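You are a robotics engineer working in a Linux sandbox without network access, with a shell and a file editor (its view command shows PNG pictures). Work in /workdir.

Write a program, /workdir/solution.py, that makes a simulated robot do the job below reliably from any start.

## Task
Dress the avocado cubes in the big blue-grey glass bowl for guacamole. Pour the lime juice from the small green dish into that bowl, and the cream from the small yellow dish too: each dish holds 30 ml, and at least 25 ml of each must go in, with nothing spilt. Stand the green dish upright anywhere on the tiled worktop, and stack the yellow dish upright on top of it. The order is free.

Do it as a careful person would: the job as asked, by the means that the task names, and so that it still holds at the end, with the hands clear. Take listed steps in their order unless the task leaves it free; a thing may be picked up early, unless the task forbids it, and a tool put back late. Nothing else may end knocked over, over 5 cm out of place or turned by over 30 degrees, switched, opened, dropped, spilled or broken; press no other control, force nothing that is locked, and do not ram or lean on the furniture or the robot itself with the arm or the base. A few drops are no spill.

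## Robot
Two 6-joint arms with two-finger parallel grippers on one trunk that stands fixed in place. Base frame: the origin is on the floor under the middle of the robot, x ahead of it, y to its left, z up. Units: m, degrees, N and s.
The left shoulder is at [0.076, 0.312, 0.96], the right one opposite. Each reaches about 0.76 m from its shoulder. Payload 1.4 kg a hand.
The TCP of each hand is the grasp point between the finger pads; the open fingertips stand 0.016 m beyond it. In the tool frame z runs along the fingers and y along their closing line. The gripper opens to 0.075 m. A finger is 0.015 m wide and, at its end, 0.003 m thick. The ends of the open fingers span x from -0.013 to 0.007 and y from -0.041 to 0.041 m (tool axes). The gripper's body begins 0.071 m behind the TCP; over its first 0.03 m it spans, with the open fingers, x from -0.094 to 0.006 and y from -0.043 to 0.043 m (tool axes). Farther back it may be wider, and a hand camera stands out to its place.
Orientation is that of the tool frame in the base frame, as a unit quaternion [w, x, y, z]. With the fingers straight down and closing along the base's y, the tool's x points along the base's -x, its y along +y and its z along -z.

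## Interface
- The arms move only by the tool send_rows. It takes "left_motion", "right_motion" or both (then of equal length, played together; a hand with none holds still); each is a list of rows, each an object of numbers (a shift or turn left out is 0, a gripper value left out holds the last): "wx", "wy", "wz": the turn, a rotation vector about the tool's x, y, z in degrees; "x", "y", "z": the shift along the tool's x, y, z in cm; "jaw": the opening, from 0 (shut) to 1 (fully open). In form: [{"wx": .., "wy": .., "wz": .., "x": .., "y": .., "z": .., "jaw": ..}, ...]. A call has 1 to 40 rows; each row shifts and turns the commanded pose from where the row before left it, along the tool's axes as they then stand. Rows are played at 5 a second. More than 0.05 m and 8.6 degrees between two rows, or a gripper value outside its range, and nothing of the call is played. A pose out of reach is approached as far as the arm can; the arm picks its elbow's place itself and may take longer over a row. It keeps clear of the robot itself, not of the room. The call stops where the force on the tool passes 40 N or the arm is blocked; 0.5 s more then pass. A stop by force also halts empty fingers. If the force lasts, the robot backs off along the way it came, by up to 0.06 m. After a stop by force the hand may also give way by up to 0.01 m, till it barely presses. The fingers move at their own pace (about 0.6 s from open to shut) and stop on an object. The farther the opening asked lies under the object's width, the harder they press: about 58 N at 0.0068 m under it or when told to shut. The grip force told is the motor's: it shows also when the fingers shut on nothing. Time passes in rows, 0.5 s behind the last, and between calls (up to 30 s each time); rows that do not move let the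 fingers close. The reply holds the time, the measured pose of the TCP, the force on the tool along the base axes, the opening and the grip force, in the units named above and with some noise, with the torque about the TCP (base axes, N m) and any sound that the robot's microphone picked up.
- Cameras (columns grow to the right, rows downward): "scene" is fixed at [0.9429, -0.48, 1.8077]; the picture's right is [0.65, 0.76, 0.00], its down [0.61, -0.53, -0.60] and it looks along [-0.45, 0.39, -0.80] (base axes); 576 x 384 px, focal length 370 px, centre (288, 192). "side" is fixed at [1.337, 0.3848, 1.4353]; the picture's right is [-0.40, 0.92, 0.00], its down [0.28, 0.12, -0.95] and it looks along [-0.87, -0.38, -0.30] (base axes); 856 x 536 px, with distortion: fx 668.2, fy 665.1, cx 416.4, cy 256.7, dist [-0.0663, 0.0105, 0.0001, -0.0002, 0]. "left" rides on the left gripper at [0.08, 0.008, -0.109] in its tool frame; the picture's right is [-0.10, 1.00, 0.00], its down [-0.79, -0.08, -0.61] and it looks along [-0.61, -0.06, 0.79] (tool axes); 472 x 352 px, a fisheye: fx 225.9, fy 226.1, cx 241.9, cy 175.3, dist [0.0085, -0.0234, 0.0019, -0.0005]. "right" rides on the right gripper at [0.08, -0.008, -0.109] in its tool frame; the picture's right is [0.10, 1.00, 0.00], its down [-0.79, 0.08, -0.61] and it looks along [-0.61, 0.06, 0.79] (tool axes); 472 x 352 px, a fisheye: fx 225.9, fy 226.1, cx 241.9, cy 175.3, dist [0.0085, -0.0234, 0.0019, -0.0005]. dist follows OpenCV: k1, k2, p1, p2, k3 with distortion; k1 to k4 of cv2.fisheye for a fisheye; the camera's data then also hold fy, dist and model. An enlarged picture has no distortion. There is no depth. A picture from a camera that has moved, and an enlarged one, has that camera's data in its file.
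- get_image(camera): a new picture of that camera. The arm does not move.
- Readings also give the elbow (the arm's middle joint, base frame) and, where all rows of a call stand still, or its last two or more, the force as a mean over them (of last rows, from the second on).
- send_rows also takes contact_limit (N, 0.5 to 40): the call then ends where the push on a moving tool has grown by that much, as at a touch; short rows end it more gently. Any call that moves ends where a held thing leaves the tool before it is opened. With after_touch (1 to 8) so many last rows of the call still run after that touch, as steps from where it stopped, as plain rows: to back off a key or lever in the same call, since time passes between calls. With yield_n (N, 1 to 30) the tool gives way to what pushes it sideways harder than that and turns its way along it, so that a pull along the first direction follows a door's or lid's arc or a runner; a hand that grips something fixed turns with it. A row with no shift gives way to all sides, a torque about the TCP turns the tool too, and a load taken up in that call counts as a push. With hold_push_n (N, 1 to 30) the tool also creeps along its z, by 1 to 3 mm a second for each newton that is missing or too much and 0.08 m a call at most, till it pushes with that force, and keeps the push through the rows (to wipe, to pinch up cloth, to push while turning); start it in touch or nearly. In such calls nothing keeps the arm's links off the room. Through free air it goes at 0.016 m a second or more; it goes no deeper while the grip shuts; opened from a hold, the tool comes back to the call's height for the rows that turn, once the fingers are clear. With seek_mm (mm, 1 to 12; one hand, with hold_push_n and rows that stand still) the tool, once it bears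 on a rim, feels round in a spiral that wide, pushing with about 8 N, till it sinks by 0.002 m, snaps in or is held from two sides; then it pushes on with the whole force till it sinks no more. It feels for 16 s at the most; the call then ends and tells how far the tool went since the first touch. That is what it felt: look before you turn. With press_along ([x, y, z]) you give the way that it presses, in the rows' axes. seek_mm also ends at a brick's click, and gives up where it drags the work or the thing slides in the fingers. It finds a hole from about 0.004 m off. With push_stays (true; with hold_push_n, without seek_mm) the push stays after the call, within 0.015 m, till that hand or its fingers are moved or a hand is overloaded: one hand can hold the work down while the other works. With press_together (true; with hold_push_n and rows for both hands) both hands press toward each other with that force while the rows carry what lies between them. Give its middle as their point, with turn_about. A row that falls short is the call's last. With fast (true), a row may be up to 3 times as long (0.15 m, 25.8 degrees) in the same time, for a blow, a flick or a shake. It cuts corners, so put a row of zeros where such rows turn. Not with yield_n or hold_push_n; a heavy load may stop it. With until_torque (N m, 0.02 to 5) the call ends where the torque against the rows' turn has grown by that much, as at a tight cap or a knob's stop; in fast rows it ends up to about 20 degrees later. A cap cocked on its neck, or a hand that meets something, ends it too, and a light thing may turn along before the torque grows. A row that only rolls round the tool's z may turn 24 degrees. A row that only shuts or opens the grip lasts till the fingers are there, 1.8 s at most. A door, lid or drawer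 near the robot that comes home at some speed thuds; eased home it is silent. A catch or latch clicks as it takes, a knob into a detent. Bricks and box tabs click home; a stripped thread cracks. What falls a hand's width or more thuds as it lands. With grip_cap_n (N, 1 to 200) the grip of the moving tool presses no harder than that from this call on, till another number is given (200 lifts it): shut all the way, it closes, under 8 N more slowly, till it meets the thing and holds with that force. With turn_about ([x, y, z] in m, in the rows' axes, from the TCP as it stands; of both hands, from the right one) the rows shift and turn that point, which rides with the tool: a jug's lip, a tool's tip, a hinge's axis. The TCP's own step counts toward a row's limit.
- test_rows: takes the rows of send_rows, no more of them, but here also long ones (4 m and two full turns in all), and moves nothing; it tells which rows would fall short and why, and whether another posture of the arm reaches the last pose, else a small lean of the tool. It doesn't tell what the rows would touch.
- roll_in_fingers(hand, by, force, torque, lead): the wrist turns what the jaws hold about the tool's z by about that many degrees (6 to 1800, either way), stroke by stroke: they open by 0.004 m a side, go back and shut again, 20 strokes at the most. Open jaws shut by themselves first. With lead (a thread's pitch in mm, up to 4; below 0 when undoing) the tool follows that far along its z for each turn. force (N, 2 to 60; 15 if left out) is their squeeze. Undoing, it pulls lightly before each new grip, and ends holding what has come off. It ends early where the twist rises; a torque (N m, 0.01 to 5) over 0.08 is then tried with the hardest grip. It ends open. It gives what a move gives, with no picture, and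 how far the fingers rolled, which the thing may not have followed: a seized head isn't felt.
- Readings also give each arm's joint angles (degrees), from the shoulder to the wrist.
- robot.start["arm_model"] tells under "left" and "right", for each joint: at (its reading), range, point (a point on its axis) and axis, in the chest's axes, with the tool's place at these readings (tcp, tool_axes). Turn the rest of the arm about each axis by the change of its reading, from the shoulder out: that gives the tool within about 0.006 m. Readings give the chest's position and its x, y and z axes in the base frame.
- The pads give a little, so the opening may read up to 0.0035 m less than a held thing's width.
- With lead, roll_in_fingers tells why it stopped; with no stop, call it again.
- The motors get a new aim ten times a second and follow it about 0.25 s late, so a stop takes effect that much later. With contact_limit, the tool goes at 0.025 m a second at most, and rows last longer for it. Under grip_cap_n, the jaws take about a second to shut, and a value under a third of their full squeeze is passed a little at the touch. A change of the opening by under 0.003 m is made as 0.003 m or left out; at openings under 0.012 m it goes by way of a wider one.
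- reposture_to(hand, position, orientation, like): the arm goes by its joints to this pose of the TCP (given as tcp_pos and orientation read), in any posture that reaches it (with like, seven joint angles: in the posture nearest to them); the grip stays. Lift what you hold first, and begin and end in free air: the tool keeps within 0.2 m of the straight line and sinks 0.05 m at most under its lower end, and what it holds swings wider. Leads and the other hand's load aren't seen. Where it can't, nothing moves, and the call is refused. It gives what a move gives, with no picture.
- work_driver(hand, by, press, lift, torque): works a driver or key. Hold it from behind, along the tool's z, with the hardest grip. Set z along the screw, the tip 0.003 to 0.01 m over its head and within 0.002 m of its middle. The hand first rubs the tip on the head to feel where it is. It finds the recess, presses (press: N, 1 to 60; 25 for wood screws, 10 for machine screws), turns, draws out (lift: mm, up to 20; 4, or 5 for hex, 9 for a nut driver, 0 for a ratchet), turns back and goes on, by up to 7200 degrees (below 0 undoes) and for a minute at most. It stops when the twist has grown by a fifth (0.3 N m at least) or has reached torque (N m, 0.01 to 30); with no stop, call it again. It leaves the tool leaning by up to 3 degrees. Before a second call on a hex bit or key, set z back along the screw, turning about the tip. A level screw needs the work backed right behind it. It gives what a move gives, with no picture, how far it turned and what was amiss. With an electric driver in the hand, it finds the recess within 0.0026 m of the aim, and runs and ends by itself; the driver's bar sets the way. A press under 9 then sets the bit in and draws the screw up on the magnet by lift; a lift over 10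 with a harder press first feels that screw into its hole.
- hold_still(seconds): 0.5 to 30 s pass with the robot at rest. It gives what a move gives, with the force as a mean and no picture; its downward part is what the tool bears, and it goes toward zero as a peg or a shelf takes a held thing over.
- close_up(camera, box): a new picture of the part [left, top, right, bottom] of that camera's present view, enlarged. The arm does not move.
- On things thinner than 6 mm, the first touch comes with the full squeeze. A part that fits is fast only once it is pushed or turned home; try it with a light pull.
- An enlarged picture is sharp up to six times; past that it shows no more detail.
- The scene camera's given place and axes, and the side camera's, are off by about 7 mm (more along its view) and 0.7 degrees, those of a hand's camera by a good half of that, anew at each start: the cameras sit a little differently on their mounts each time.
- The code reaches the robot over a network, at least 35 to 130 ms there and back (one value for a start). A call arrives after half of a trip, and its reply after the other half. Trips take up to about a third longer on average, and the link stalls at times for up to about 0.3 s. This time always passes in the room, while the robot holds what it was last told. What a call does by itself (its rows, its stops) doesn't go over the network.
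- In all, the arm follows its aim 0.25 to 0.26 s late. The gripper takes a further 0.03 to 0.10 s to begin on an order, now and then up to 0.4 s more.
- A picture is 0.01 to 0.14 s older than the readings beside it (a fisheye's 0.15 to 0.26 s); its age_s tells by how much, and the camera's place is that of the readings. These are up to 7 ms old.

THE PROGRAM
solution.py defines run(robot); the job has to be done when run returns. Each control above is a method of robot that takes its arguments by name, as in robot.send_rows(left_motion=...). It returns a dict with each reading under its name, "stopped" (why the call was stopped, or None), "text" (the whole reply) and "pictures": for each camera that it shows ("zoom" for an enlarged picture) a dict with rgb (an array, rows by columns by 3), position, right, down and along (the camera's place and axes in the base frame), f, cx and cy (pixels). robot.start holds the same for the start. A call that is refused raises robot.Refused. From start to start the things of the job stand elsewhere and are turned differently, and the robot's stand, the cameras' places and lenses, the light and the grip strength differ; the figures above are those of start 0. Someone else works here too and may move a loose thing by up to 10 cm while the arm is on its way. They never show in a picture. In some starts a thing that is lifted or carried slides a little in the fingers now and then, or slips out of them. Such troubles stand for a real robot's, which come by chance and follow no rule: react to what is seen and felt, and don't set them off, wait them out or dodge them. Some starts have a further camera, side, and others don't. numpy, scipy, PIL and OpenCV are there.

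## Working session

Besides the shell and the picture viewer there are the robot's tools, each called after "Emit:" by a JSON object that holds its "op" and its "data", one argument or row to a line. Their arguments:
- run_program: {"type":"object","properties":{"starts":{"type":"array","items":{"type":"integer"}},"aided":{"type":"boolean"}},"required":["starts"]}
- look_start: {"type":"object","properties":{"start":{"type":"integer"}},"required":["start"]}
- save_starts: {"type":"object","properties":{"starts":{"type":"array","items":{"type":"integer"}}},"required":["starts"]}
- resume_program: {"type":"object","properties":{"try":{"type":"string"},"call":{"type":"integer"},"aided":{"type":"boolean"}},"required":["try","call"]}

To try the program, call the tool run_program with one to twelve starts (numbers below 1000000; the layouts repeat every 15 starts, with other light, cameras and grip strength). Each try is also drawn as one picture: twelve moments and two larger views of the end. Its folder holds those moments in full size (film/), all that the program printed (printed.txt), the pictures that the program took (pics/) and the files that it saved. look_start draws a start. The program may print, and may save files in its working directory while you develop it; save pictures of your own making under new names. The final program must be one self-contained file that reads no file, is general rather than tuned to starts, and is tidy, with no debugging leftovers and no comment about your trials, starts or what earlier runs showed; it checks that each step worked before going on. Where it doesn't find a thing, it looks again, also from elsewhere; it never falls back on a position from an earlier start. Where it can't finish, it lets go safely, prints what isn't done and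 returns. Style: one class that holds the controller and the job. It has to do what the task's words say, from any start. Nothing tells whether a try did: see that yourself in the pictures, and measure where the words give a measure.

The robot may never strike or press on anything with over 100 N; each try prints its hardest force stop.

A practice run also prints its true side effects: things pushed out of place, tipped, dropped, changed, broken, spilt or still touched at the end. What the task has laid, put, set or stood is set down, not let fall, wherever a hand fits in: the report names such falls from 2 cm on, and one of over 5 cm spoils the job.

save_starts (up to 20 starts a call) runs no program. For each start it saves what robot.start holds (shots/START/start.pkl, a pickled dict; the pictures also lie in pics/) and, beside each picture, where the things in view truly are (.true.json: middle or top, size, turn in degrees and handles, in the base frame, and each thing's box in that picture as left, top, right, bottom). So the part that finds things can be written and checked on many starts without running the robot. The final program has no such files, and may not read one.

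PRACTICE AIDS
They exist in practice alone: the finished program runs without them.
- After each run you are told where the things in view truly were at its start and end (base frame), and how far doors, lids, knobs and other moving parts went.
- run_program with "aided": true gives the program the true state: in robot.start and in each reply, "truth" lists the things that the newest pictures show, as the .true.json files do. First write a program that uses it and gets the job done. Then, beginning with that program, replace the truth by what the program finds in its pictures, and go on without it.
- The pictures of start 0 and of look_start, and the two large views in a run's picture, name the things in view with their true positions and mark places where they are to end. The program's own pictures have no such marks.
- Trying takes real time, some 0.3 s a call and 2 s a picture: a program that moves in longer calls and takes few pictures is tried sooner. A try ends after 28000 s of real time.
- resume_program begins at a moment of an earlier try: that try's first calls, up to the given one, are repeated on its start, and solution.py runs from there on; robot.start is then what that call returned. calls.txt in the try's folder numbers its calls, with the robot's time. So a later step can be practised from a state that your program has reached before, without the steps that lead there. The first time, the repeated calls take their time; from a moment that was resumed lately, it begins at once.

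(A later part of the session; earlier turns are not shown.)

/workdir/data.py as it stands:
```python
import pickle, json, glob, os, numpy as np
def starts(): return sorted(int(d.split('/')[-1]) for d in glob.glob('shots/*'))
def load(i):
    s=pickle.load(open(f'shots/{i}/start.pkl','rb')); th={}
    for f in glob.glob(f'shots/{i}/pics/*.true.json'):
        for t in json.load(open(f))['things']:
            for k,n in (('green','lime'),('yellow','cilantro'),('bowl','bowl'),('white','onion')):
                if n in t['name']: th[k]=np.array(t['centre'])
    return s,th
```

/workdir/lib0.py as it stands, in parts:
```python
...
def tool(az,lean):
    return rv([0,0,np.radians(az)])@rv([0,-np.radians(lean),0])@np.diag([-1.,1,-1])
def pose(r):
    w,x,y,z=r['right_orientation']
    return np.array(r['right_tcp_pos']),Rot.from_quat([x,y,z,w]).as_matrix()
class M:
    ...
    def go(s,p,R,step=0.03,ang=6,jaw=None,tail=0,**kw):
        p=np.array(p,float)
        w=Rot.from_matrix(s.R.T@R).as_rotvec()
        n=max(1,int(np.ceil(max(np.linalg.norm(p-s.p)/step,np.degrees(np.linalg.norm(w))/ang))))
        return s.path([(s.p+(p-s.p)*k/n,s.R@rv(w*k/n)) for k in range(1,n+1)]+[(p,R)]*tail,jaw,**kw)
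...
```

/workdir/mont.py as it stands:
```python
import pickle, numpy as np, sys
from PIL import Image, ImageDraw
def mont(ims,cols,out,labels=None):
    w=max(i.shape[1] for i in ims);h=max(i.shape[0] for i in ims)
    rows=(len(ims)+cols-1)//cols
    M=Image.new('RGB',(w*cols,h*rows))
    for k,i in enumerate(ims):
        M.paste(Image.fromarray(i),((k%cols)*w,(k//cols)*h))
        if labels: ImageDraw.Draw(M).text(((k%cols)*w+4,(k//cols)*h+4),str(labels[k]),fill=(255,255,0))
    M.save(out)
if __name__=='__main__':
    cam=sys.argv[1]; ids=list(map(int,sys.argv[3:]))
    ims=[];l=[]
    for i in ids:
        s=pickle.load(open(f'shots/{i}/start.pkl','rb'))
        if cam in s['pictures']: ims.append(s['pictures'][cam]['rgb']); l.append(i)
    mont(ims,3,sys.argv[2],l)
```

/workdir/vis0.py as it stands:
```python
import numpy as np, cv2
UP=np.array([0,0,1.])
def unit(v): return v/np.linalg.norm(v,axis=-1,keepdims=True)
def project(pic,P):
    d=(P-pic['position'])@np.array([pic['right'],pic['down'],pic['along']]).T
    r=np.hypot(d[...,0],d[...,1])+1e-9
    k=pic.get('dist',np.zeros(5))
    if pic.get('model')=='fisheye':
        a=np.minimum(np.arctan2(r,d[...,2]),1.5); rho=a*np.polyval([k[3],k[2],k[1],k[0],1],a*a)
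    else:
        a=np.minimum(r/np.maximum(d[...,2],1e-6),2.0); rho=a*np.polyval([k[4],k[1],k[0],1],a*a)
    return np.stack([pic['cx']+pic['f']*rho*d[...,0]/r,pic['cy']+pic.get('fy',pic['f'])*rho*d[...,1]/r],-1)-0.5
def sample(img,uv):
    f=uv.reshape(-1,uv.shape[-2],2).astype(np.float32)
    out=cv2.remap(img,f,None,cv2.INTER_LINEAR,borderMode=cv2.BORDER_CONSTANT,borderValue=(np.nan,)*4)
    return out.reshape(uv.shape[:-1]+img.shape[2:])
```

View /workdir/view/a.png

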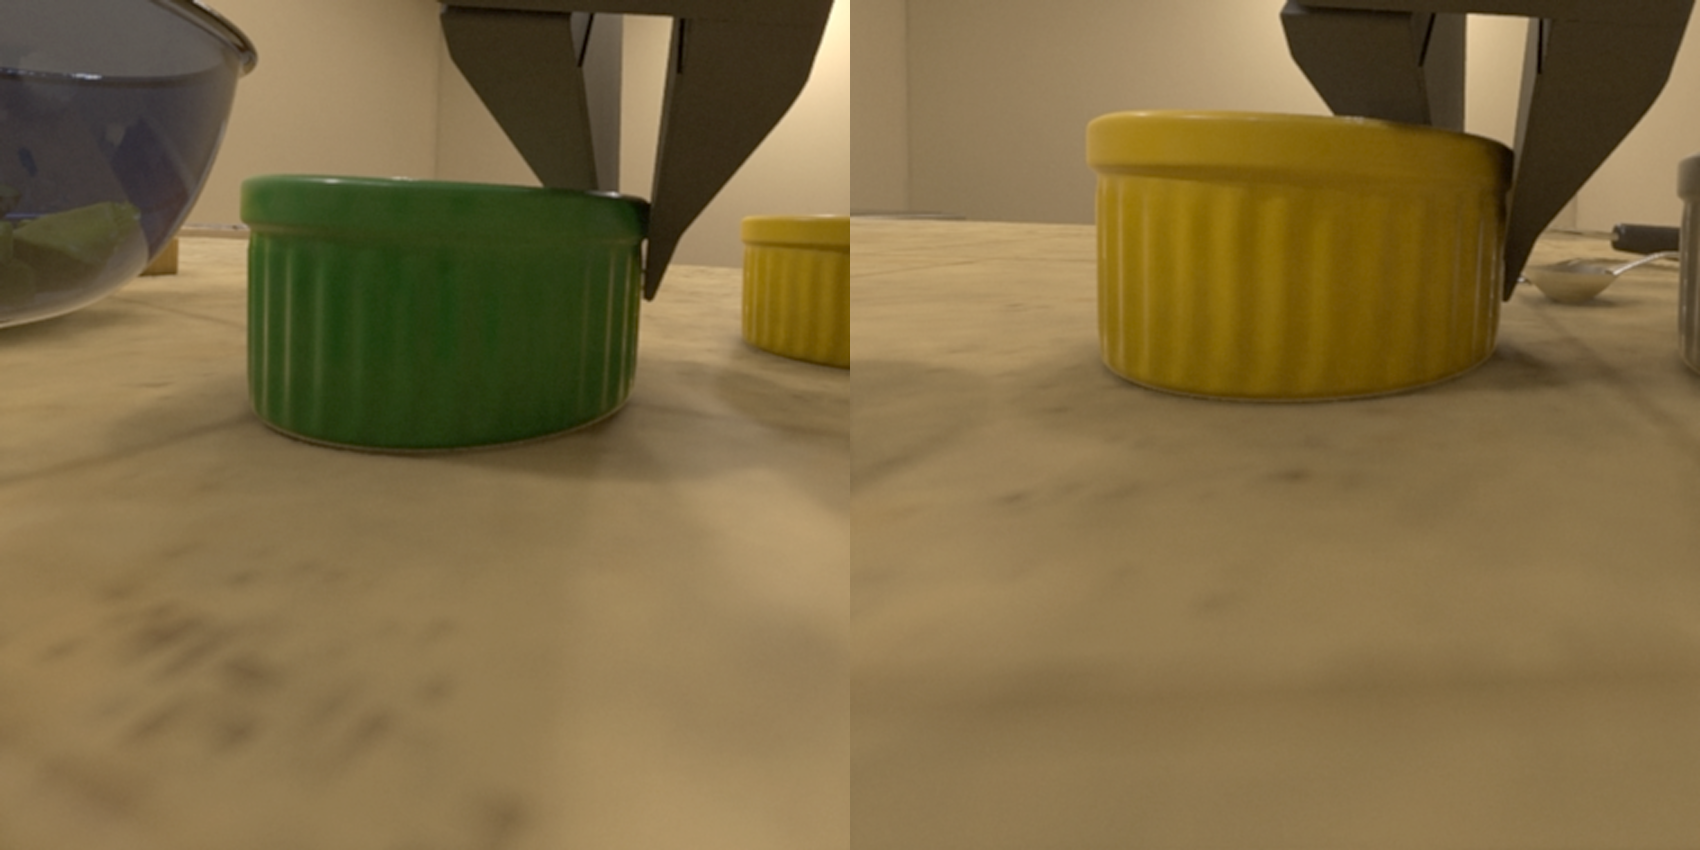

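```bash
cd /workdir; cat > vis1.py <<'E'
from vis0 import *
# shape: band radius, band lower z, body radius top, body radius foot, foot rounding, top rounding, colour line r, z, height
SH=dict(R=0.0447,zb=0.037,r1=0.0430,r0=0.0420,a0=0.003,a1=0.003,rc=0.0425,zc=0.0457,z0=0.0,H=0.046)
def frame(axis,toward):
    x=unit(toward-(toward@axis)*axis); return np.array([x,np.cross(axis,x),axis]).T
def outline(eye,c,axis,S=SH,n=48):
    """points, outward normals of the coloured region; c = middle of the dish"""
    F=frame(axis,eye-c); rho,_,ze=(eye-c)@F; ze+=0.023
    phi=(np.arange(n)+0.5)*2*np.pi/n-np.pi
    out=[]
    def add(r,z,ph,nu,tag):
        r,z,ph,nu=np.broadcast_arrays(r,z,ph,nu)
        out.append(np.c_[r*np.cos(ph),r*np.sin(ph),z-0.023,np.cos(nu)*np.cos(ph),np.cos(nu)*np.sin(ph),np.sin(nu),np.full(r.shape,tag)])
    # foot
    rm,zt=S['r0']-S['a0'],S['z0']+S['a0']
    nu=np.arctan((rho*np.cos(phi)-rm)/(zt-ze-1e-9)); k=(nu<-0.15)
    if ze>S['zb']:
        s=(S['zb']-zt)/(ze-zt); hid=np.hypot(rm*np.cos(phi)*(1-s)+rho*s,rm*np.sin(phi)*(1-s))<S['R']; k&=~hid
    add(rm+S['a0']*np.cos(nu[k]),zt+S['a0']*np.sin(nu[k]),phi[k],nu[k],0)
    # sides
    if rho>0.06:
        z=np.linspace(0.006,0.032,7); r=np.interp(z,[0,S['zb']],[S['r0'],S['r1']])
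        keep=(S['zb']-z)*rho>0.013*(ze-z)
        z=np.r_[z[keep],0.039,0.0415];r=np.r_[r[keep],S['R'],S['R']]
        for sg in (1,-1): add(r,z,sg*np.arccos(r/rho),0,1)
    steep=np.arctan2(ze-S['H'],rho)
    rm,zt=S['R']-S['a1'],S['H']-S['a1']
    nu=np.arctan((rho*np.cos(phi)-rm)/(zt-ze-1e-9))
    near=rho*np.cos(phi)>rm
    if steep>0.6: 
        add(rm+S['a1']*np.cos(nu[~near]),zt+S['a1']*np.sin(nu[~near]),phi[~near],nu[~near],2)
        add(S['rc'],S['zc'],phi,np.pi,3)
    else: add(S['rc'],S['zc'],phi[near],np.pi/2,3)
    o=np.vstack(out)
    return c+o[:,:3]@F.T,o[:,3:6]@F.T,o[:,6]
def tint(pic,kind):
    im=cv2.GaussianBlur(pic['rgb'].astype(np.float32),(0,0),0.7); r,g,b=im[...,0],im[...,1],im[...,2]
    if kind=='green': return (g-r)/(g+r+10)
    return (g-b)/(r+10)
def rod(v): return cv2.Rodrigues(np.asarray(v,float))[0]
def edges(pic,L,P,N,reach):
    uv=project(pic,P); n=unit(project(pic,P+1e-4*N)-uv)
    s=np.arange(-reach-1.5,reach+1.51,0.5)
    t=n[:,::-1]*[1,-1]
    prof=np.mean([sample(L,uv[:,None]+k*t[:,None]+s[:,None]*n[:,None]) for k in (-1,0,1)],0)
    drop=np.nan_to_num(prof[:,:-4]-prof[:,4:]); s=s[2:-2]
    i=np.argmax((drop*(1-0.3*(s/reach)**2))[:,1:-1],1)+1; j=np.arange(len(i))
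    a,b,c=drop[j,i-1],drop[j,i],drop[j,i+1]
    off=s[i]+0.5*np.clip(0.5*(a-c)/np.minimum(a-2*b+c,-1e-9),-1,1)
    return uv+off[:,None]*n,n,b
def fit(pic,kind,c,axis,S=SH,reaches=(12,8,4,3,3),sig_axis=0.1):
    L=tint(pic,kind); a0=axis; eye=pic['position']
    for reach in reaches:
        P,N,tag=outline(eye,c,axis,S)
        e,n,st=edges(pic,L,P,N,reach)
        uv=project(pic,P); res=((e-uv)*n).sum(1)
        B=frame(axis,np.array([1.,0.1,0.1]))[:,:2].T
        D=[np.broadcast_to(v,P.shape) for v in np.eye(3)]+[np.cross(b,P-c) for b in B]
        J=np.array([((project(pic,P+1e-4*d)-uv)*n).sum(1)*1e4 for d in D]).T
        w0=np.clip(st/0.08,0,1)**2; x=np.zeros(5)
        pr=np.diag([0,0,0,1,1])/sig_axis**2+np.eye(5)*1e-3; xp=np.r_[0,0,0,B@np.cross(axis,a0)]
        for sc in np.geomspace(reach,max(0.6,reach/5),6):
            w=w0/(1+((res-J@x)/sc)**2)**2
            x=np.linalg.solve(J.T@(w[:,None]*J)+pr,J.T@(w*res)+pr@xp)
        c=c+x[:3]; axis=rod(x[3:]@B)@axis
    r=res-J@x
    return dict(c=c,axis=axis,good=np.mean((np.abs(r)<1)&(w0>0.3)),e=e,n=n,r=r,w=w,tag=tag)
def draw(pic,f,sc=2):
    im=cv2.resize(pic['rgb'],None,fx=sc,fy=sc,interpolation=cv2.INTER_CUBIC)
    for e,n,r,w in zip(f['e'],f['n'],f['r'],f['w']):
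        if not np.isfinite(e).all(): continue
        p=(e-r*n+0.5)*sc-0.5
        cv2.circle(im,tuple(np.round(p*16).astype(int)),20,(0,255,255) if w>0.3 else (255,0,0),-1,cv2.LINE_AA,4)
    return im
E
cat > t1.py <<'E'
from vis1 import *
import pickle
from mont import mont
from scipy.optimize import least_squares
log=pickle.load(open('runs/005_start0/log.pkl','rb'))
pics=[l for l in log if l['kind']=='pic']
z=pickle.load(open('runs/002_start0/z.pkl','rb'))
def tr(l,k): return np.array([t for t in l['truth'] if {'green':'lime','yellow':'cilantro'}[k] in t['name']][0]['centre'])
cases=[(pics[i]['pic'],k,tr(pics[i],k)) for i,k in [(0,'green'),(1,'yellow'),(3,'green'),(4,'green'),(5,'green'),(6,'green'),(14,'yellow'),(15,'yellow'),(16,'yellow'),(17,'yellow'),(25,'yellow'),(25,'green'),(34,'yellow'),(34,'green'),(29,'yellow')]]
cases+=[(z[1]['pictures']['zoom'],'yellow',np.array([0.691,-0.345,0.933])),(z[2]['pictures']['zoom'],'green',np.array([0.581,-0.25,0.933]))]
fits=[]
for pic,k,c in cases:
    big=pic['f']>1000
    f=fit(pic,k,c,UP,reaches=(60,60,40,20,10,5,3,3) if big else (25,20,12,8,4,3,3))
    fits.append(f)
    print(k,int(pic['f']),((f['c']-c)*1000).round(1),np.degrees(f['axis'][:2]).round(1),round(f['good'],2),[round(float(np.median(f['r'][f['tag']==t])),2) for t in range(4) if (f['tag']==t).any()])
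pickle.dump((cases,fits),open('t1.pkl','wb'))
mont([cv2.resize(draw(cases[i][0],fits[i],2),None,fx=0.55,fy=0.55,interpolation=cv2.INTER_AREA) for i in (0,1,2,4,9,11)],3,'view/a.png')
E
python3 t1.py
```

```text
green 3018 [11.6 -2.1 17.1] [ 0.3 -1.3] 0.7 [2.82, -1.48, -0.65, -0.04]
yellow 2782 [13.1 -1.6 20.4] [-0.8  0.9] 0.97 [-0.01, 0.32, 0.33, 0.16]
green 225 [ 7.5 -1.   1.5] [1.5 3. ] 0.78 [-0.03, 0.35, -0.13]
green 315 [ 2.7 -0.5  5.3] [-0.4  1.7] 0.79 [-0.08, -0.18, 0.03]
green 315 [3.2 0.2 4.7] [-0.8  1.3] 0.79 [-0.04, -0.17, 0.1]
green 225 [3.  2.2 9.1] [0.5 2.5] 0.88 [-0.05, 0.06, 0.06]
yellow 225 [ 1.9 -4.6  2.4] [1.6 2.4] 0.86 [0.01, -0.01, 0.06]
yellow 315 [-0.7 -2.   8.1] [-0.3  2.5] 0.83 [0.06, -0.4, 0.17]
yellow 315 [-0.2 -1.5  8. ] [-1.3  2.2] 0.74 [0.06, -0.77, 0.18]
yellow 225 [1.6 1.8 8.8] [-1.1 -1. ] 0.74 [0.11, -0.38, 0.29]
yellow 288 [0.9 0.2 8. ] [-1.2 -0.4] 0.86 [0.01, -0.04, -0.02]
green 288 [11.4  4.5  1.2] [-9.9  1.9] 0.31 [0.58, -0.04, -0.19]
yellow 288 [ 1.1 -1.2  7.5] [-4.3  0. ] 0.84 [0.04, -0.12, 0.12]
green 288 [15.8  2.7 -4. ] [-7.9  1.4] 0.35 [0.14, 0.13, -0.1]
yellow 3809 [56.2 30.  23.5] [-3.8 -4.7] 0.25 [0.44, -0.5, 0.34]
yellow 4062 [17.3  1.8  5.7] [-0.9 -0.5] 0.63 [0.05, -0.23, 0.92]
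green 4124 [21.1  1.6  7.4] [-0.4 -0.3] 0.79 [0.15, -0.36, 0.23]
```

View /workdir/view/a.png

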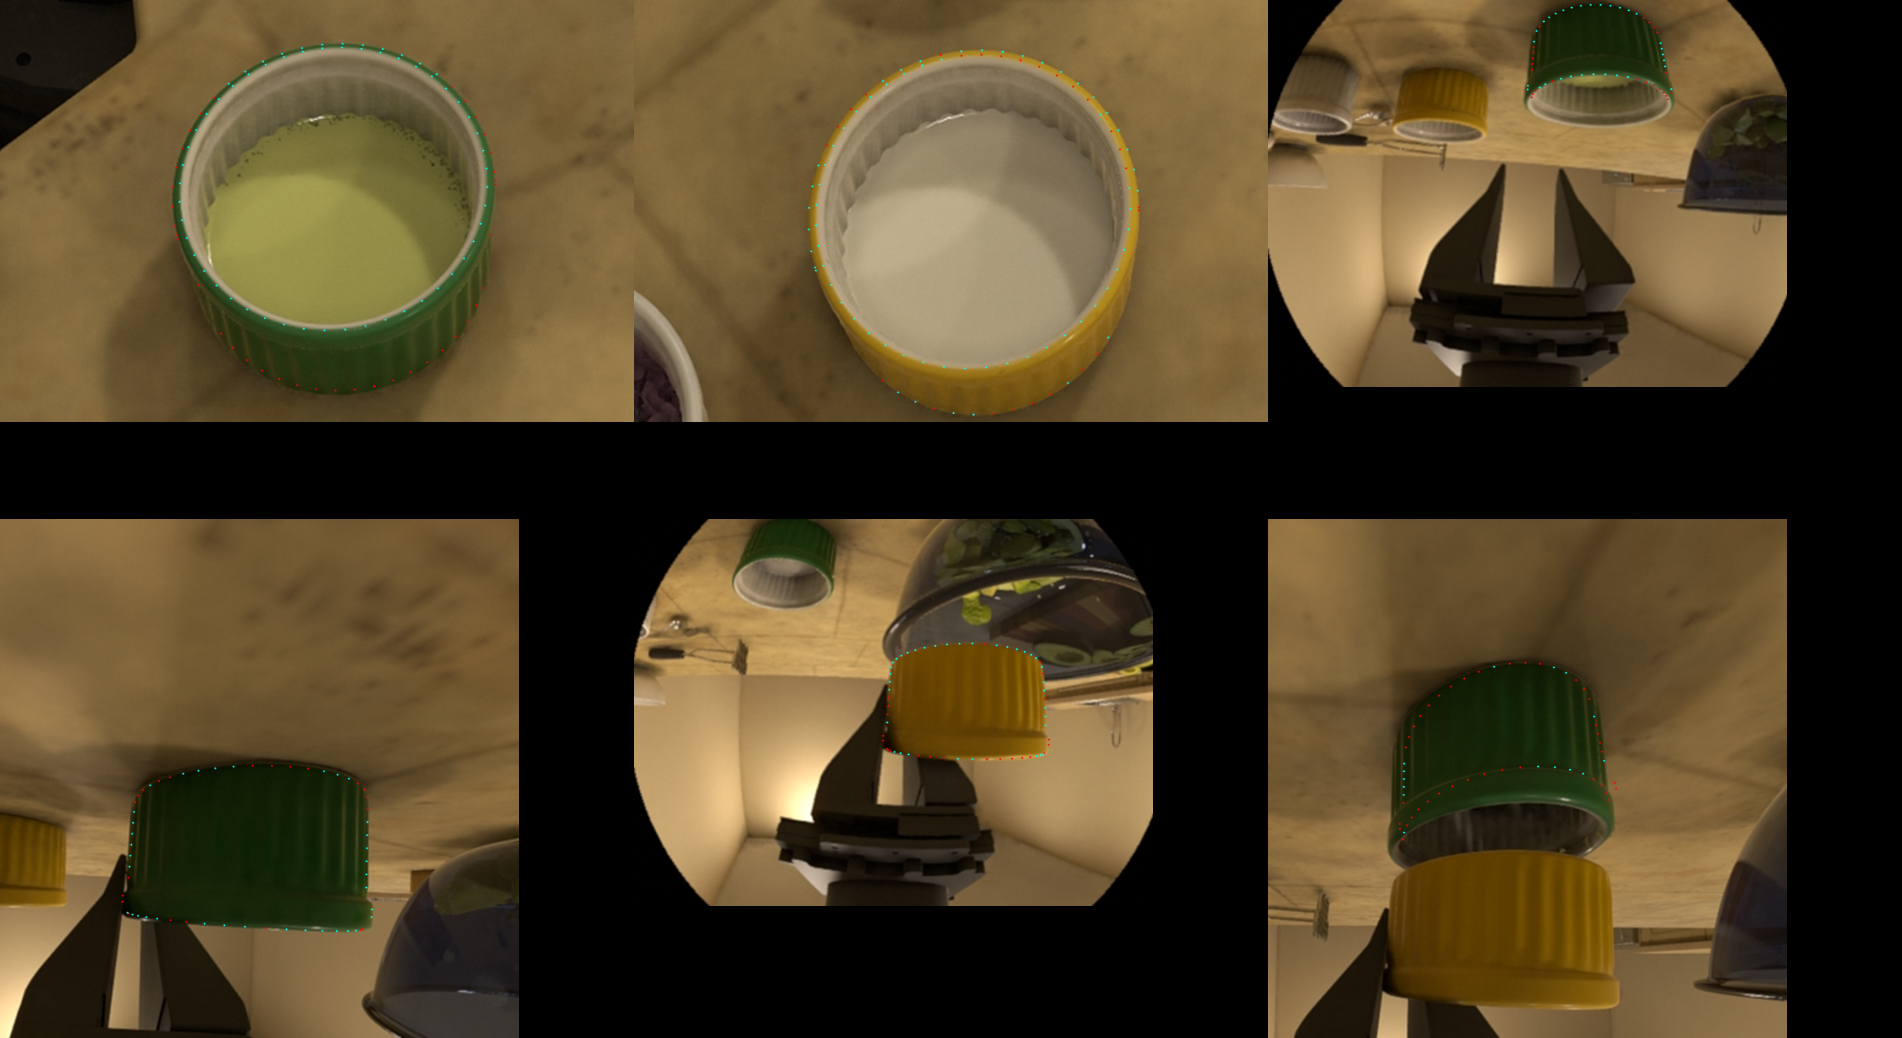

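```bash
cd /workdir; cat lib0.py > solution.py; cat >> solution.py <<'E'
def run(robot):
    m=M(robot)
    m.go(m.p+[0,0,0.11],m.R)
    R=tool(0,55)
    m.go([0.5,-0.3,1.12],R)
    print('out of reach')
    m.go([0.70,-0.3,1.12],R); p,R1=pose(m.r)
    m.go(m.p,R)
    m.go(m.p-[0.1,0,0],R); print(pose(m.r)[0]-p)
    m.p,m.R=pose(m.r)
    m.go([0.55,-0.3,1.12],R)
    m.go([0.56,-0.40,1.0],tool(0,45))
    print('contact limit')
    m.go([0.56,-0.40,0.90],m.R,step=0.005,contact_limit=3); p,R1=pose(m.r); print(m.r['text'])
    m.go(m.p+[0,0,0.06],m.R); print(pose(m.r)[0]-p)
    m.p,m.R=pose(m.r)
    print('plain push')
    m.go([0.56,-0.40,0.905],m.R,step=0.005); p,R1=pose(m.r)
    m.go(m.p,m.R)
    m.go(m.p+[0,0,0.06],m.R); print(pose(m.r)[0]-p)
E
```

```text
(no output)
```

Emit:
{"op": "run_program", "data": {
  "starts": [0],
  "aided": true
}}

```text
start 0: the program ran to its end; ended at 21 s after 12 calls; force stops 0; side effects: none; picture: runs/008_start0/film.png
truly, at the start (base frame, m): dish of lime juice middle [0.581, -0.25, 0.933], turned -173.0 degrees; blue glass mixing bowl middle [0.543, -0.031, 0.964], turned 90.0 degrees; tiled worktop top [0.88, -0.23, 0.91], turned 90.0 degrees; dish of chopped cilantro middle [0.691, -0.345, 0.933], turned -95.0 degrees; scored avocado cube middle [0.42, 0.396, 0.955], turned 12.0 degrees; scored avocado cube middle [0.421, 0.366, 0.956], turned 12.0 degrees; scored avocado cube middle [0.443, 0.401, 0.953], turned 12.0 degrees; steel tablespoon middle [0.395, -0.047, 0.918], turned -84.0 degrees; part-spooned avocado half middle [0.443, 0.387, 0.954], turned 12.0 degrees; scored avocado cube middle [0.459, 0.448, 0.952], turned -5.0 degrees; scored avocado cube middle [0.442, 0.369, 0.955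], turned 12.0 degrees; scored avocado cube middle [0.411, 0.328, 0.954], turned 2.0 degrees; scored avocado cube middle [0.462, 0.47, 0.95], turned -5.0 degrees; avocado cube middle [0.53, -0.085, 0.923], turned 87.0 degrees; scored avocado cube middle [0.407, 0.297, 0.955], turned 2.0 degrees; avocado cube middle [0.493, -0.062, 0.928], turned 97.0 degrees
truly, at the end (base frame, m): dish of lime juice middle [0.581, -0.25, 0.933], turned -173.0 degrees; blue glass mixing bowl middle [0.543, -0.031, 0.964], turned 90.0 degrees; tiled worktop top [0.88, -0.23, 0.91], turned 90.0 degrees; dish of chopped cilantro middle [0.691, -0.345, 0.933], turned -95.0 degrees; dish of diced onion middle [0.66, -0.47, 0.933], turned 90.0 degrees; steel measuring spoon middle [0.755, -0.47, 0.919], turned 90.0 degrees; scored avocado cube middle [0.42, 0.396, 0.955], turned 12.0 degrees; scored avocado cube middle [0.421, 0.366, 0.956], turned 12.0 degrees; scored avocado cube middle [0.443, 0.401, 0.953], turned 12.0 degrees; part-spooned avocado half middle [0.443, 0.387, 0.954], turned 12.0 degrees; scored avocado cube middle [0.459, 0.448, 0.952], turned -5.0 degrees; scored avocado cube middle [0.442, 0.369, 0.955], turned 12.0 degrees; scored avocado cube middle [0.411, 0.328, 0.954], turned 2.0 degrees; scored avocado cube middle [0.462, 0.47, 0.95], turned -5.0 degrees; scored avocado cube middle [0.407, 0.297, 0.955], turned 2.0 degrees; fork middle [0.81, -0.47, 0.921], turned 90.0 degrees
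 0.3 -0.1] q [0.1, 12.3, 0.0, 74.2, 38.8, 90.2, -0.1] F [8.7, 0.0, 5.5] w 0.075 0.1  
[-0.0981  0.0005 -0.0032]
t 8.6 p [ 0.5477 -0.2995  1.117 ] err [-2.3  0.5 -3. ] [-0.   0.4 -0. ] q [0.1, 12.3, 0.0, 74.4, 38.7, 90.1, 0.1] F [3.0, -1.4, 0.3] w 0.075 0.0  
t 10.3 p [ 0.5579 -0.3978  1.0065] err [-2.1  2.2  6.5] [-0.1 -0.5 -0. ] q [-13.4, 21.6, 0.0, 81.8, 31.9, 80.5, -9.5] F [-0.1, 0.8, 0.4] w 0.075 0.2  
contact limit
t 11.3 p [ 0.5574 -0.3975  1.005 ] err [ -2.6   2.5 105. ] [-0.1 -0.4 -0. ] q [-13.4, 21.6, 0.0, 82.1, 31.6, 80.6, -9.5] F [-1.2, 0.7, -1.3] w 0.075 0.1 stopped in row 2 (right hand): the force on the tool changed by as much as was asked; the commanded pose now lies on the row's line, as far along as the tool got ["stopped in row 2 (right hand): the force on the tool changed by as much as was asked; the commanded pose now lies on the row's line, as far along as the tool got"]
time: 11.3
left_tcp_pos: [0.2352, 0.4603, 1.0338]
left_orientation: [-0.004, -0.003, 1.0, -0.003]
left_force: [0.9, 0.1, -0.7]
left_torque: [0.02, 0.0, -0.01]
left_width: 0.075
left_grip_force: 0.1
left_joint angles: [-36.2, 1.5, 0.0, 90.8, 88.2, 90.1, -35.9]
left_elbow: [0.082, 0.3161, 1.224]
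right_tcp_pos: [0.5574, -0.3975, 1.005]
right_orientation: [0.386, 0.0, 0.923, -0.001]
right_force: [-1.2, 0.7, -1.3]
right_torque: [0.01, -0.02, -0.03]
right_width: 0.075
right_grip_force: 0.1
right_joint angles: [-13.4, 21.6, 0.0, 82.1, 31.6, 80.6, -9.5]
right_elbow: [0.1739, -0.3272, 1.2049]
right joints allow a turn about the tool's z of: [130.0, -110.0]
chest position: [0.0001, 0.0, 0.9602]
chest axes: [[1.0, 0.0, 0.0], [0.0, 1.0, 0.0], [0.0, 0.0, 1.0]]
stopped in row 2 (right hand): the force on the tool changed by as much as was asked; the commanded pose now lies on the row's line, as far along as the tool got
t 12.2 p [ 0.5572 -0.3978  1.069 ] err [ -2.8   2.2 109. ] [-0.1 -0.8 -0. ] q [-13.4, 23.3, 0.0, 65.3, 46.5, 80.6, -9.5] F [-8.0, 2.8, -4.8] w 0.075 0.0  
[-0.0002 -0.0003  0.064 ]
plain push
t 19.4 p [ 0.5635 -0.4023  0.9288] err [ 3.5 -2.3 23.8] [-0.6 -1.7 -0.3] q [-13.7, 24.2, 0.0, 97.3, 11.6, 80.7, -9.6] F [-1.8, 0.8, 7.4] w 0.075 0.1  
t 20.1 p [ 0.5635 -0.4023  0.9288] err [ 3.5 -2.3 23.8] [-0.6 -1.7 -0.3] q [-13.7, 24.2, 0.0, 97.3, 11.6, 80.7, -9.6] F [-3.0, 1.6, 8.1] w 0.075 0.1  
t 21.3 p [ 0.5584 -0.4007  0.9517] err [ -1.6  -0.7 -13.3] [ 0.2  1.6 -0.2] q [-13.6, 23.9, 0.0, 90.3, 22.4, 80.6, -9.6] F [-1.5, 1.1, -2.5] w 0.075 0.0  
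[-0.0051  0.0016  0.0229]
```

```bash
cd /workdir; grep -v -E "^left_|^chest" runs/006_start0/printed.txt | cut -c1-420 | head -22
```

```text
grep: runs/006_start0/printed.txt: No such file or directory
```

```bash
cd /workdir; python3 - <<'E'
from data import *
from vis0 import *
from mont import mont
ims=[]
for i in starts()[:40]:
    s,th=load(i); c=s['pictures']['right']
    im=c['rgb'][125:185,160:320]
    im=np.clip(im*(130/np.median(im[...,0])),0,255).astype(np.uint8)
    im=cv2.resize(im,None,fx=2,fy=2,interpolation=cv2.INTER_CUBIC)
    for (u,v) in ((182,147),(298,156)): cv2.drawMarker(im,((u-160)*2,(v-125)*2),(0,255,255),cv2.MARKER_CROSS,6)
    ims.append(im)
mont(ims,5,'view/a.png',list(range(40)))
E
```

```text
(no output)
```

View /workdir/view/a.png

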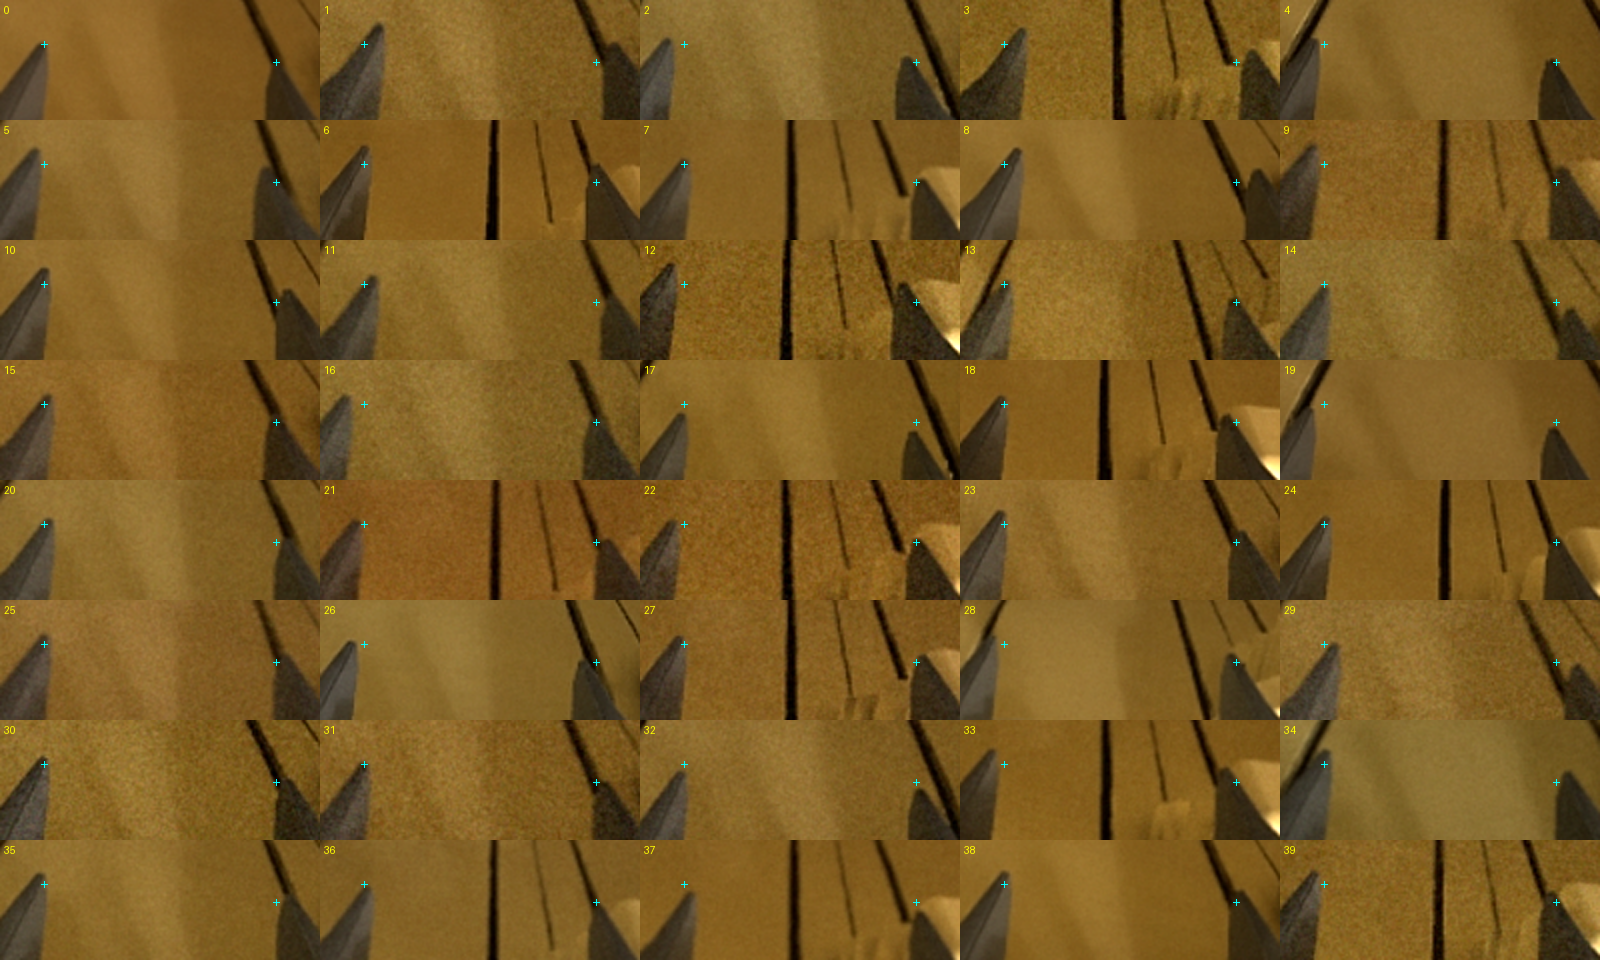

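```bash
cd /workdir; cat > vis2.py <<'E'
import numpy as np, cv2
from scipy.spatial.transform import Rotation as Rot
UP=np.array([0,0,1.]); WORKTOP=0.91
DISH=dict(radius=0.0447,height=0.046,foot=0.042,heel=0.003,lip=0.003,
          wall=[(0.0422,0.007),(0.0423,0.011),(0.0424,0.015),(0.0425,0.019),(0.0426,0.023),(0.0427,0.027),(0.0428,0.031),(0.0447,0.039),(0.0447,0.0415)])
BOWL=dict(radius=0.1205,height=0.108,foot=0.112,heel=0.085,lip=0.004,wall=[(0.095,0.035),(0.107,0.06),(0.113,0.085)])
SHAPE=dict(green=DISH,yellow=DISH,white=DISH,bowl=BOWL)
def unit(v): return v/np.linalg.norm(v,axis=-1,keepdims=True)
def project(pic,P):
    d=(P-pic['position'])@np.array([pic['right'],pic['down'],pic['along']]).T
    r=np.hypot(d[...,0],d[...,1])+1e-9
    k=pic.get('dist',np.zeros(5))
    if pic.get('model')=='fisheye':
        a=np.minimum(np.arctan2(r,d[...,2]),1.5); rho=a*np.polyval([k[3],k[2],k[1],k[0],1],a*a)
    else:
        a=np.minimum(r/np.maximum(d[...,2],1e-6),2.0); rho=a*np.polyval([k[4],k[1],k[0],1],a*a)
    return np.stack([pic['cx']+pic['f']*rho*d[...,0]/r,pic['cy']+pic.get('fy',pic['f'])*rho*d[...,1]/r],-1)-0.5
def sample(img,uv):
    f=uv.reshape(-1,uv.shape[-2],2).astype(np.float32)
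    out=cv2.remap(img,f,None,cv2.INTER_LINEAR,borderMode=cv2.BORDER_CONSTANT,borderValue=(np.nan,)*4)
    return out.reshape(uv.shape[:-1]+img.shape[2:])
def grid(*axes): return np.stack(np.meshgrid(*axes,indexing='ij'),-1).reshape(-1,len(axes))
def tile_colour(pic):
    P=grid(np.linspace(0.56,0.85,20),np.linspace(-0.55,-0.15,20),[WORKTOP])
    return np.nanmedian(sample(pic['rgb'].astype(np.float32),project(pic,P)),0)
def ramp(v,a,b): return np.clip((v-a)/(b-a),0,1)
def tint(pic,kind,tile):
    im=cv2.GaussianBlur(pic['rgb'].astype(np.float32),(0,0),0.7)/tile.astype(np.float32)
    r,g,b=im[...,0],im[...,1],im[...,2]
    blue=(b-r)/(b+r+0.1)
    if kind=='green': return ramp((g-r)/(g+r+0.1),0.12,0.32)
    if kind=='yellow': return ramp(-blue,0.12,0.40)*ramp(r,0.25,0.45)
    if kind=='white': return ramp(blue,0.06,0.2)*ramp(r,0.35,0.55)
    return ramp(blue,0.0,0.12)*ramp(r,0.65,0.45)
def facing(axis,toward):
    x=unit(toward-(toward@axis)[...,None]*axis); y=np.cross(axis,x)
    return np.stack([x,y,np.broadcast_to(axis,x.shape)],-1)
def ring(r,z,phi):
    r,z,phi=np.broadcast_arrays(r,z,phi)
    return np.stack([r*np.cos(phi),r*np.sin(phi),z],-1).reshape(-1,3)
def outline(kind,eye,n=48):
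    "eye in the vessel's frame (origin middle, x toward the eye)"
    S=SHAPE[kind]; half=S['height']/2; rho,ze=eye[0],eye[2]+half
    phi=(np.arange(n)+0.5)*2*np.pi/n-np.pi
    parts=[]
    def edge(r,z,a):
        nu=np.arctan2((rho*np.cos(phi)-r)*np.sign(z-ze),abs(z-ze))
        return np.stack([r+a*np.cos(nu),z+a*np.sin(nu),phi,nu],1)
    foot=edge(S['foot']-S['heel'],S['heel'],S['heel']); parts.append(foot[foot[:,3]<-0.15])
    if S is DISH:
        r,z=np.array(S['wall']).T
        for sg in (1,-1): parts.append(np.stack([r,z,sg*np.arccos(r/max(rho,0.05)),0*r],1))
    o=np.vstack(parts); P=ring(*o.T[:3])
    under=S['height']-0.009
    if ze>under:
        s=np.clip((under-P[:,2])/(ze-P[:,2]),0,1)[:,None]
        o=o[(s[:,0]==0)|(np.linalg.norm(P[:,:2]*(1-s)+s*[rho,0],axis=1)>S['radius']+0.0005)]
    if kind in('green','yellow'):
        ph=phi[rho*np.cos(phi)>0.042]
        top=np.stack(np.broadcast_arrays(0.0425,0.0457,ph,np.pi/2+np.arctan2(ze-0.0457,rho)),1)
    else:
        top=edge(S['radius']-S['lip'],S['height']-S['lip'],S['lip']); top=top[top[:,3]>-0.6]
    r,z,ph,nu=np.vstack([o,top]).T
    return ring(r,z-half,ph),ring(np.cos(nu),np.sin(nu),ph)
def search(pic,mask,kind,places,axis,gap):
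    S=SHAPE[kind]; eye=pic['position']; mid=places.mean(0)
    P,N=outline(kind,(eye-mid)@facing(axis,eye-mid),24)
    r,z=np.array(S['wall'])[[0,len(S['wall'])//2,-1]].T
    inner=ring(r[:,None],z[:,None]-S['height']/2,np.radians(np.linspace(-60,60,5)))
    if kind in ('bowl','white'): inner=np.vstack([inner,P-gap*N])
    pts=np.vstack([inner,P+gap*N])
    v=np.nan_to_num(sample(mask,project(pic,places[:,None]+pts@facing(axis,eye-places).transpose(0,2,1))),nan=0.3)
    score=v[:,:len(inner)].mean(1)-v[:,len(inner):].mean(1)
    return score
def find(pic,kind,tile,middle,half,avoid=()):
    mask=tint(pic,kind,tile); k=SHAPE[kind]['radius']/0.045
    step=0.006*k
    places=middle+grid(*[np.arange(-h,h+1e-6,step) for h in half])
    s=search(pic,mask,kind,places,UP,0.006*k)
    for a,rad in avoid: s[np.linalg.norm((places-a)[:,:2],axis=1)<rad]=-1
    best=places[np.argmax(s)]; far=np.linalg.norm(places-best,axis=1)>0.05*k
    second=s[far].max()
    places=best+grid(*[np.linspace(-1.5,1.5,13)*step if h else [0] for h in half])
    s=search(pic,mask,kind,places,UP,0.003*k**0.5)
    w=np.maximum(s-s.max()+0.02,0)
    return w@places/w.sum(),s.max(),second
E
cat > t2.py <<'E'
from vis2 import *
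from data import *
import sys,time
from mont import mont
cam=sys.argv[1]
res={k:[] for k in SHAPE}
for i in starts():
    s,th=load(i); pic=s['pictures'][cam]; tile=tile_colour(pic)
    th['white']=th['bowl']+[0.117,-0.439,-0.031]
    out={}
    for k in ('bowl','green','yellow','white'):
        z=WORKTOP+SHAPE[k]['height']/2
        mid,half=(np.array([0.55,-0.08,z]),(0.2,0.3,0)) if k=='bowl' else (np.array([0.63,-0.35,z]),(0.22,0.36,0))
        c,sc,s2=find(pic,k,tile,mid,half,[(out[j][0],SHAPE[j]['radius']+0.035) for j in out])
        out[k]=(c,sc,s2); res[k].append([i,*((c-th[k])[:2]*1000),sc,s2])
for k,v in res.items():
    v=np.array(v); e=np.hypot(v[:,1],v[:,2]); ok=e<45
    print(k,'n ok',ok.sum(),'mean',v[ok,1:3].mean(0).round(1),'rms',np.sqrt((e[ok]**2).mean()).round(1),'max',e[ok].max().round(),'score pct',np.percentile(v[ok,3],[0,10,50]).round(2),'second',np.percentile(v[ok,4],[50,90,100]).round(2))
    print('   bad',v[~ok].round(2).tolist()); print('   low',v[ok][np.argsort(v[ok,3])[:5]][:,[0,3,4]].round(2).tolist())
g=np.array(res['green'])
for k in ('yellow','white','bowl'):
    d=(np.array(res[k])-g)[:,1:3]; d=d[np.hypot(*d.T)<40]; print(k,'rel green mean',d.mean(0).round(1),'sd',d.std(0).round(1))
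E
time python3 t2.py scene; python3 t2.py side
```

```text
green n ok 48 mean [-3.  1.] rms 14.7 max 40.0 score pct [0.14 0.19 0.54] second [0.15 0.19 0.21]
   bad [[18.0, 165.47, -141.24, 0.11, 0.12], [26.0, 65.53, -228.93, 0.16, 0.12], [30.0, 53.68, -242.15, 0.14, 0.12], [31.0, -183.61, -71.99, 0.1, 0.09], [40.0, 116.54, -212.59, 0.14, 0.11], [43.0, 70.43, -202.54, 0.12, 0.14], [54.0, 124.7, -179.05, 0.14, 0.1]]
   low [[19.0, 0.14, 0.12], [0.0, 0.15, 0.12], [6.0, 0.15, 0.12], [9.0, 0.15, 0.12], [3.0, 0.16, 0.1]]
yellow n ok 54 mean [-2.3  1.6] rms 14.2 max 36.0 score pct [0.33 0.55 0.89] second [0.19 0.28 0.37]
   bad [[30.0, -155.07, 330.99, 0.41, 0.26]]
   low [[54.0, 0.33, 0.23], [40.0, 0.33, 0.11], [26.0, 0.34, 0.12], [18.0, 0.49, 0.25], [0.0, 0.49, 0.12]]
white n ok 50 mean [-2.9  2. ] rms 15.0 max 35.0 score pct [0.42 0.59 0.73] second [0.26 0.39 0.48]
   bad [[26.0, -56.89, 236.38, 0.34, 0.17], [30.0, 33.28, 137.44, 0.41, 0.31], [34.0, -35.44, -35.55, 0.62, 0.37], [40.0, -64.56, 239.87, 0.36, 0.19], [43.0, -62.34, 246.63, 0.4, 0.16]]
   low [[6.0, 0.42, 0.16], [5.0, 0.45, 0.16], [19.0, 0.48, 0.2], [4.0, 0.56, 0.12], [21.0, 0.58, 0.18]]
bowl n ok 51 mean [-3.5  1.7] rms 13.4 max 24.0 score pct [0.26 0.34 0.54] second [0.28 0.33 0.39]
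   bad [[19.0, -133.98, -336.6, 0.34, 0.4], [28.0, -110.87, -34.32, 0.28, 0.36], [30.0, -124.72, -236.88, 0.31, 0.41], [34.0, -40.37, -21.43, 0.59, 0.35]]
   low [[54.0, 0.26, 0.25], [40.0, 0.28, 0.32], [6.0, 0.31, 0.34], [15.0, 0.32, 0.32], [7.0, 0.33, 0.33]]
yellow rel green mean [0.9 1.3] sd [2.8 1.8]
white rel green mean [-0.2  0.6] sd [2.7 3.9]
bowl rel green mean [-0.6  0.6] sd [4.1 3.3]
green n ok 55 mean [0.6 0.6] rms 12.1 max 38.0 score pct [0.36 0.63 0.81] second [0.18 0.4  0.46]
   bad []
   low [[15.0, 0.36, 0.29], [41.0, 0.54, 0.17], [52.0, 0.54, 0.16], [7.0, 0.55, 0.18], [45.0, 0.59, 0.16]]
yellow n ok 55 mean [3.8 2.2] rms 13.0 max 34.0 score pct [0.6  0.92 0.99] second [0.27 0.43 0.43]
   bad []
   low [[14.0, 0.6, 0.35], [17.0, 0.61, 0.27], [44.0, 0.73, 0.37], [31.0, 0.83, 0.43], [32.0, 0.86, 0.43]]
white n ok 52 mean [0.5 1. ] rms 11.5 max 25.0 score pct [0.39 0.53 0.71] second [0.38 0.43 0.47]
   bad [[7.0, -6.09, 48.52, 0.13, 0.11], [26.0, -15.41, -51.26, 0.65, 0.43], [52.0, -98.49, 253.97, 0.07, 0.08]]
   low [[41.0, 0.39, 0.16], [47.0, 0.41, 0.13], [27.0, 0.43, 0.14], [36.0, 0.45, 0.29], [28.0, 0.5, 0.34]]
bowl n ok 24 mean [5.8 3.8] rms 17.0 max 31.0 score pct [0.21 0.32 0.48] second [0.36 0.46 0.54]
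   bad [[0.0, -89.57, -67.38, 0.33, 0.34], [1.0, -102.2, 4.47, 0.32, 0.48], [2.0, -56.75, -0.07, 0.3, 0.37], [3.0, -176.93, 150.55, 0.33, 0.35], [4.0, -92.77, -12.81, 0.3, 0.37], [5.0, -149.98, 7.04, 0.35, 0.4], [8.0, -77.35, -107.94, 0.38, 0.43], [10.0, -143.93, 9.51, 0.18, 0.36], [11.0, -90.78, -112.02, 0.28, 0.33], [16.0, -64.47, 31.67, 0.33, 0.49], [17.0, -49.41, -105.65, 0.4, 0.36], [20.0, -41.59, -74.38, 0.34, 0.36], [23.0, -150.73, -229.36, 0.29, 0.38], [24.0, -104.63, -19.74, 0.35, 0.26], [26.0, -100.69, -137.79, 0.4, 0.4], [28.0, -72.58, 117.45, 0.37, 0.36], [29.0, -178.73, 75.66, 0.3, 0.31], [30.0, -138.07, -245.37, 0.29, 0.41], [31.0, -88.92, -103.13, 0.38, 0.46], [34.0, -137.42, 31.43, 0.38, 0.41], [35.0, -72.12, -21.32, 0.3, 0.32], [37.0, -62.04, -9.32, 0.33, 0.26], [39.0, -140.93, -31.63, 0.33, 0.23], [40.0, -216.07, 108.05, 0.24, 0.26], [44.0, -81.05, -95.95, 0.37, 0.36], [46.0, -201.03, 96.85, 0.37, 0.39], [48.0, -76.4, -41.12, 0.31, 0.27], [49.0, -76.67, -20.9, 0.39, 0.41], [50.0, -60.45, -71.85, 0.35, 0.41], [53.0, -71.35, 28.98, 0.3, 0.48], [54.0, -118.56, -24.23, 0.34, 0.27]]
   low [[36.0, 0.21, 0.29], [9.0, 0.28, 0.34], [51.0, 0.32, 0.41], [41.0, 0.33, 0.32], [27.0, 0.34, 0.22]]
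yellow rel green mean [3.2 1.6] sd [2.2 3.4]
white rel green mean [-0.5 -0.7] sd [2.  4.1]
bowl rel green mean [4.5 2. ] sd [8.9 7.9]
real	0m14.631s
user	0m12.114s
sys	0m2.602s
```

```bash
cd /workdir; ls; cat > t3.py <<'E'
from vis2 import *
from data import *
from mont import mont
ims=[]
for i,cam in [(0,'scene'),(7,'scene'),(28,'scene'),(54,'scene'),(1,'side'),(10,'side')]:
    s,th=load(i); pic=s['pictures'][cam]; tile=tile_colour(pic)
    c=th['bowl']; F=facing(UP,pic['position']-c)
    P,N=outline('bowl',(pic['position']-c)@F)
    uv=project(pic,c+P@F.T); u0=project(pic,c[None])[0]
    m=tint(pic,'bowl',tile)
    for src in (pic['rgb'],np.dstack([(m*255).astype(np.uint8)]*3)):
        im=cv2.resize(cv2.getRectSubPix(src,(200,150),tuple(map(float,u0))),None,fx=2,fy=2,interpolation=cv2.INTER_CUBIC)
        for p in (uv-u0+[100,75])*2: cv2.circle(im,tuple(p.astype(int)),1,(255,0,0),-1)
        ims.append(im)
mont(ims,4,'view/a.png')
E
python3 t3.py
```

```text
data.py
ex2.py
exp1.py
exp2.py
kin.py
lib0.py
lib1.py
lv.py
m.py
mont.py
pics
runs
shots
solution.py
start0
summ.py
t1.pkl
t1.py
t2.py
view
vis0.py
vis1.py
vis2.py
```

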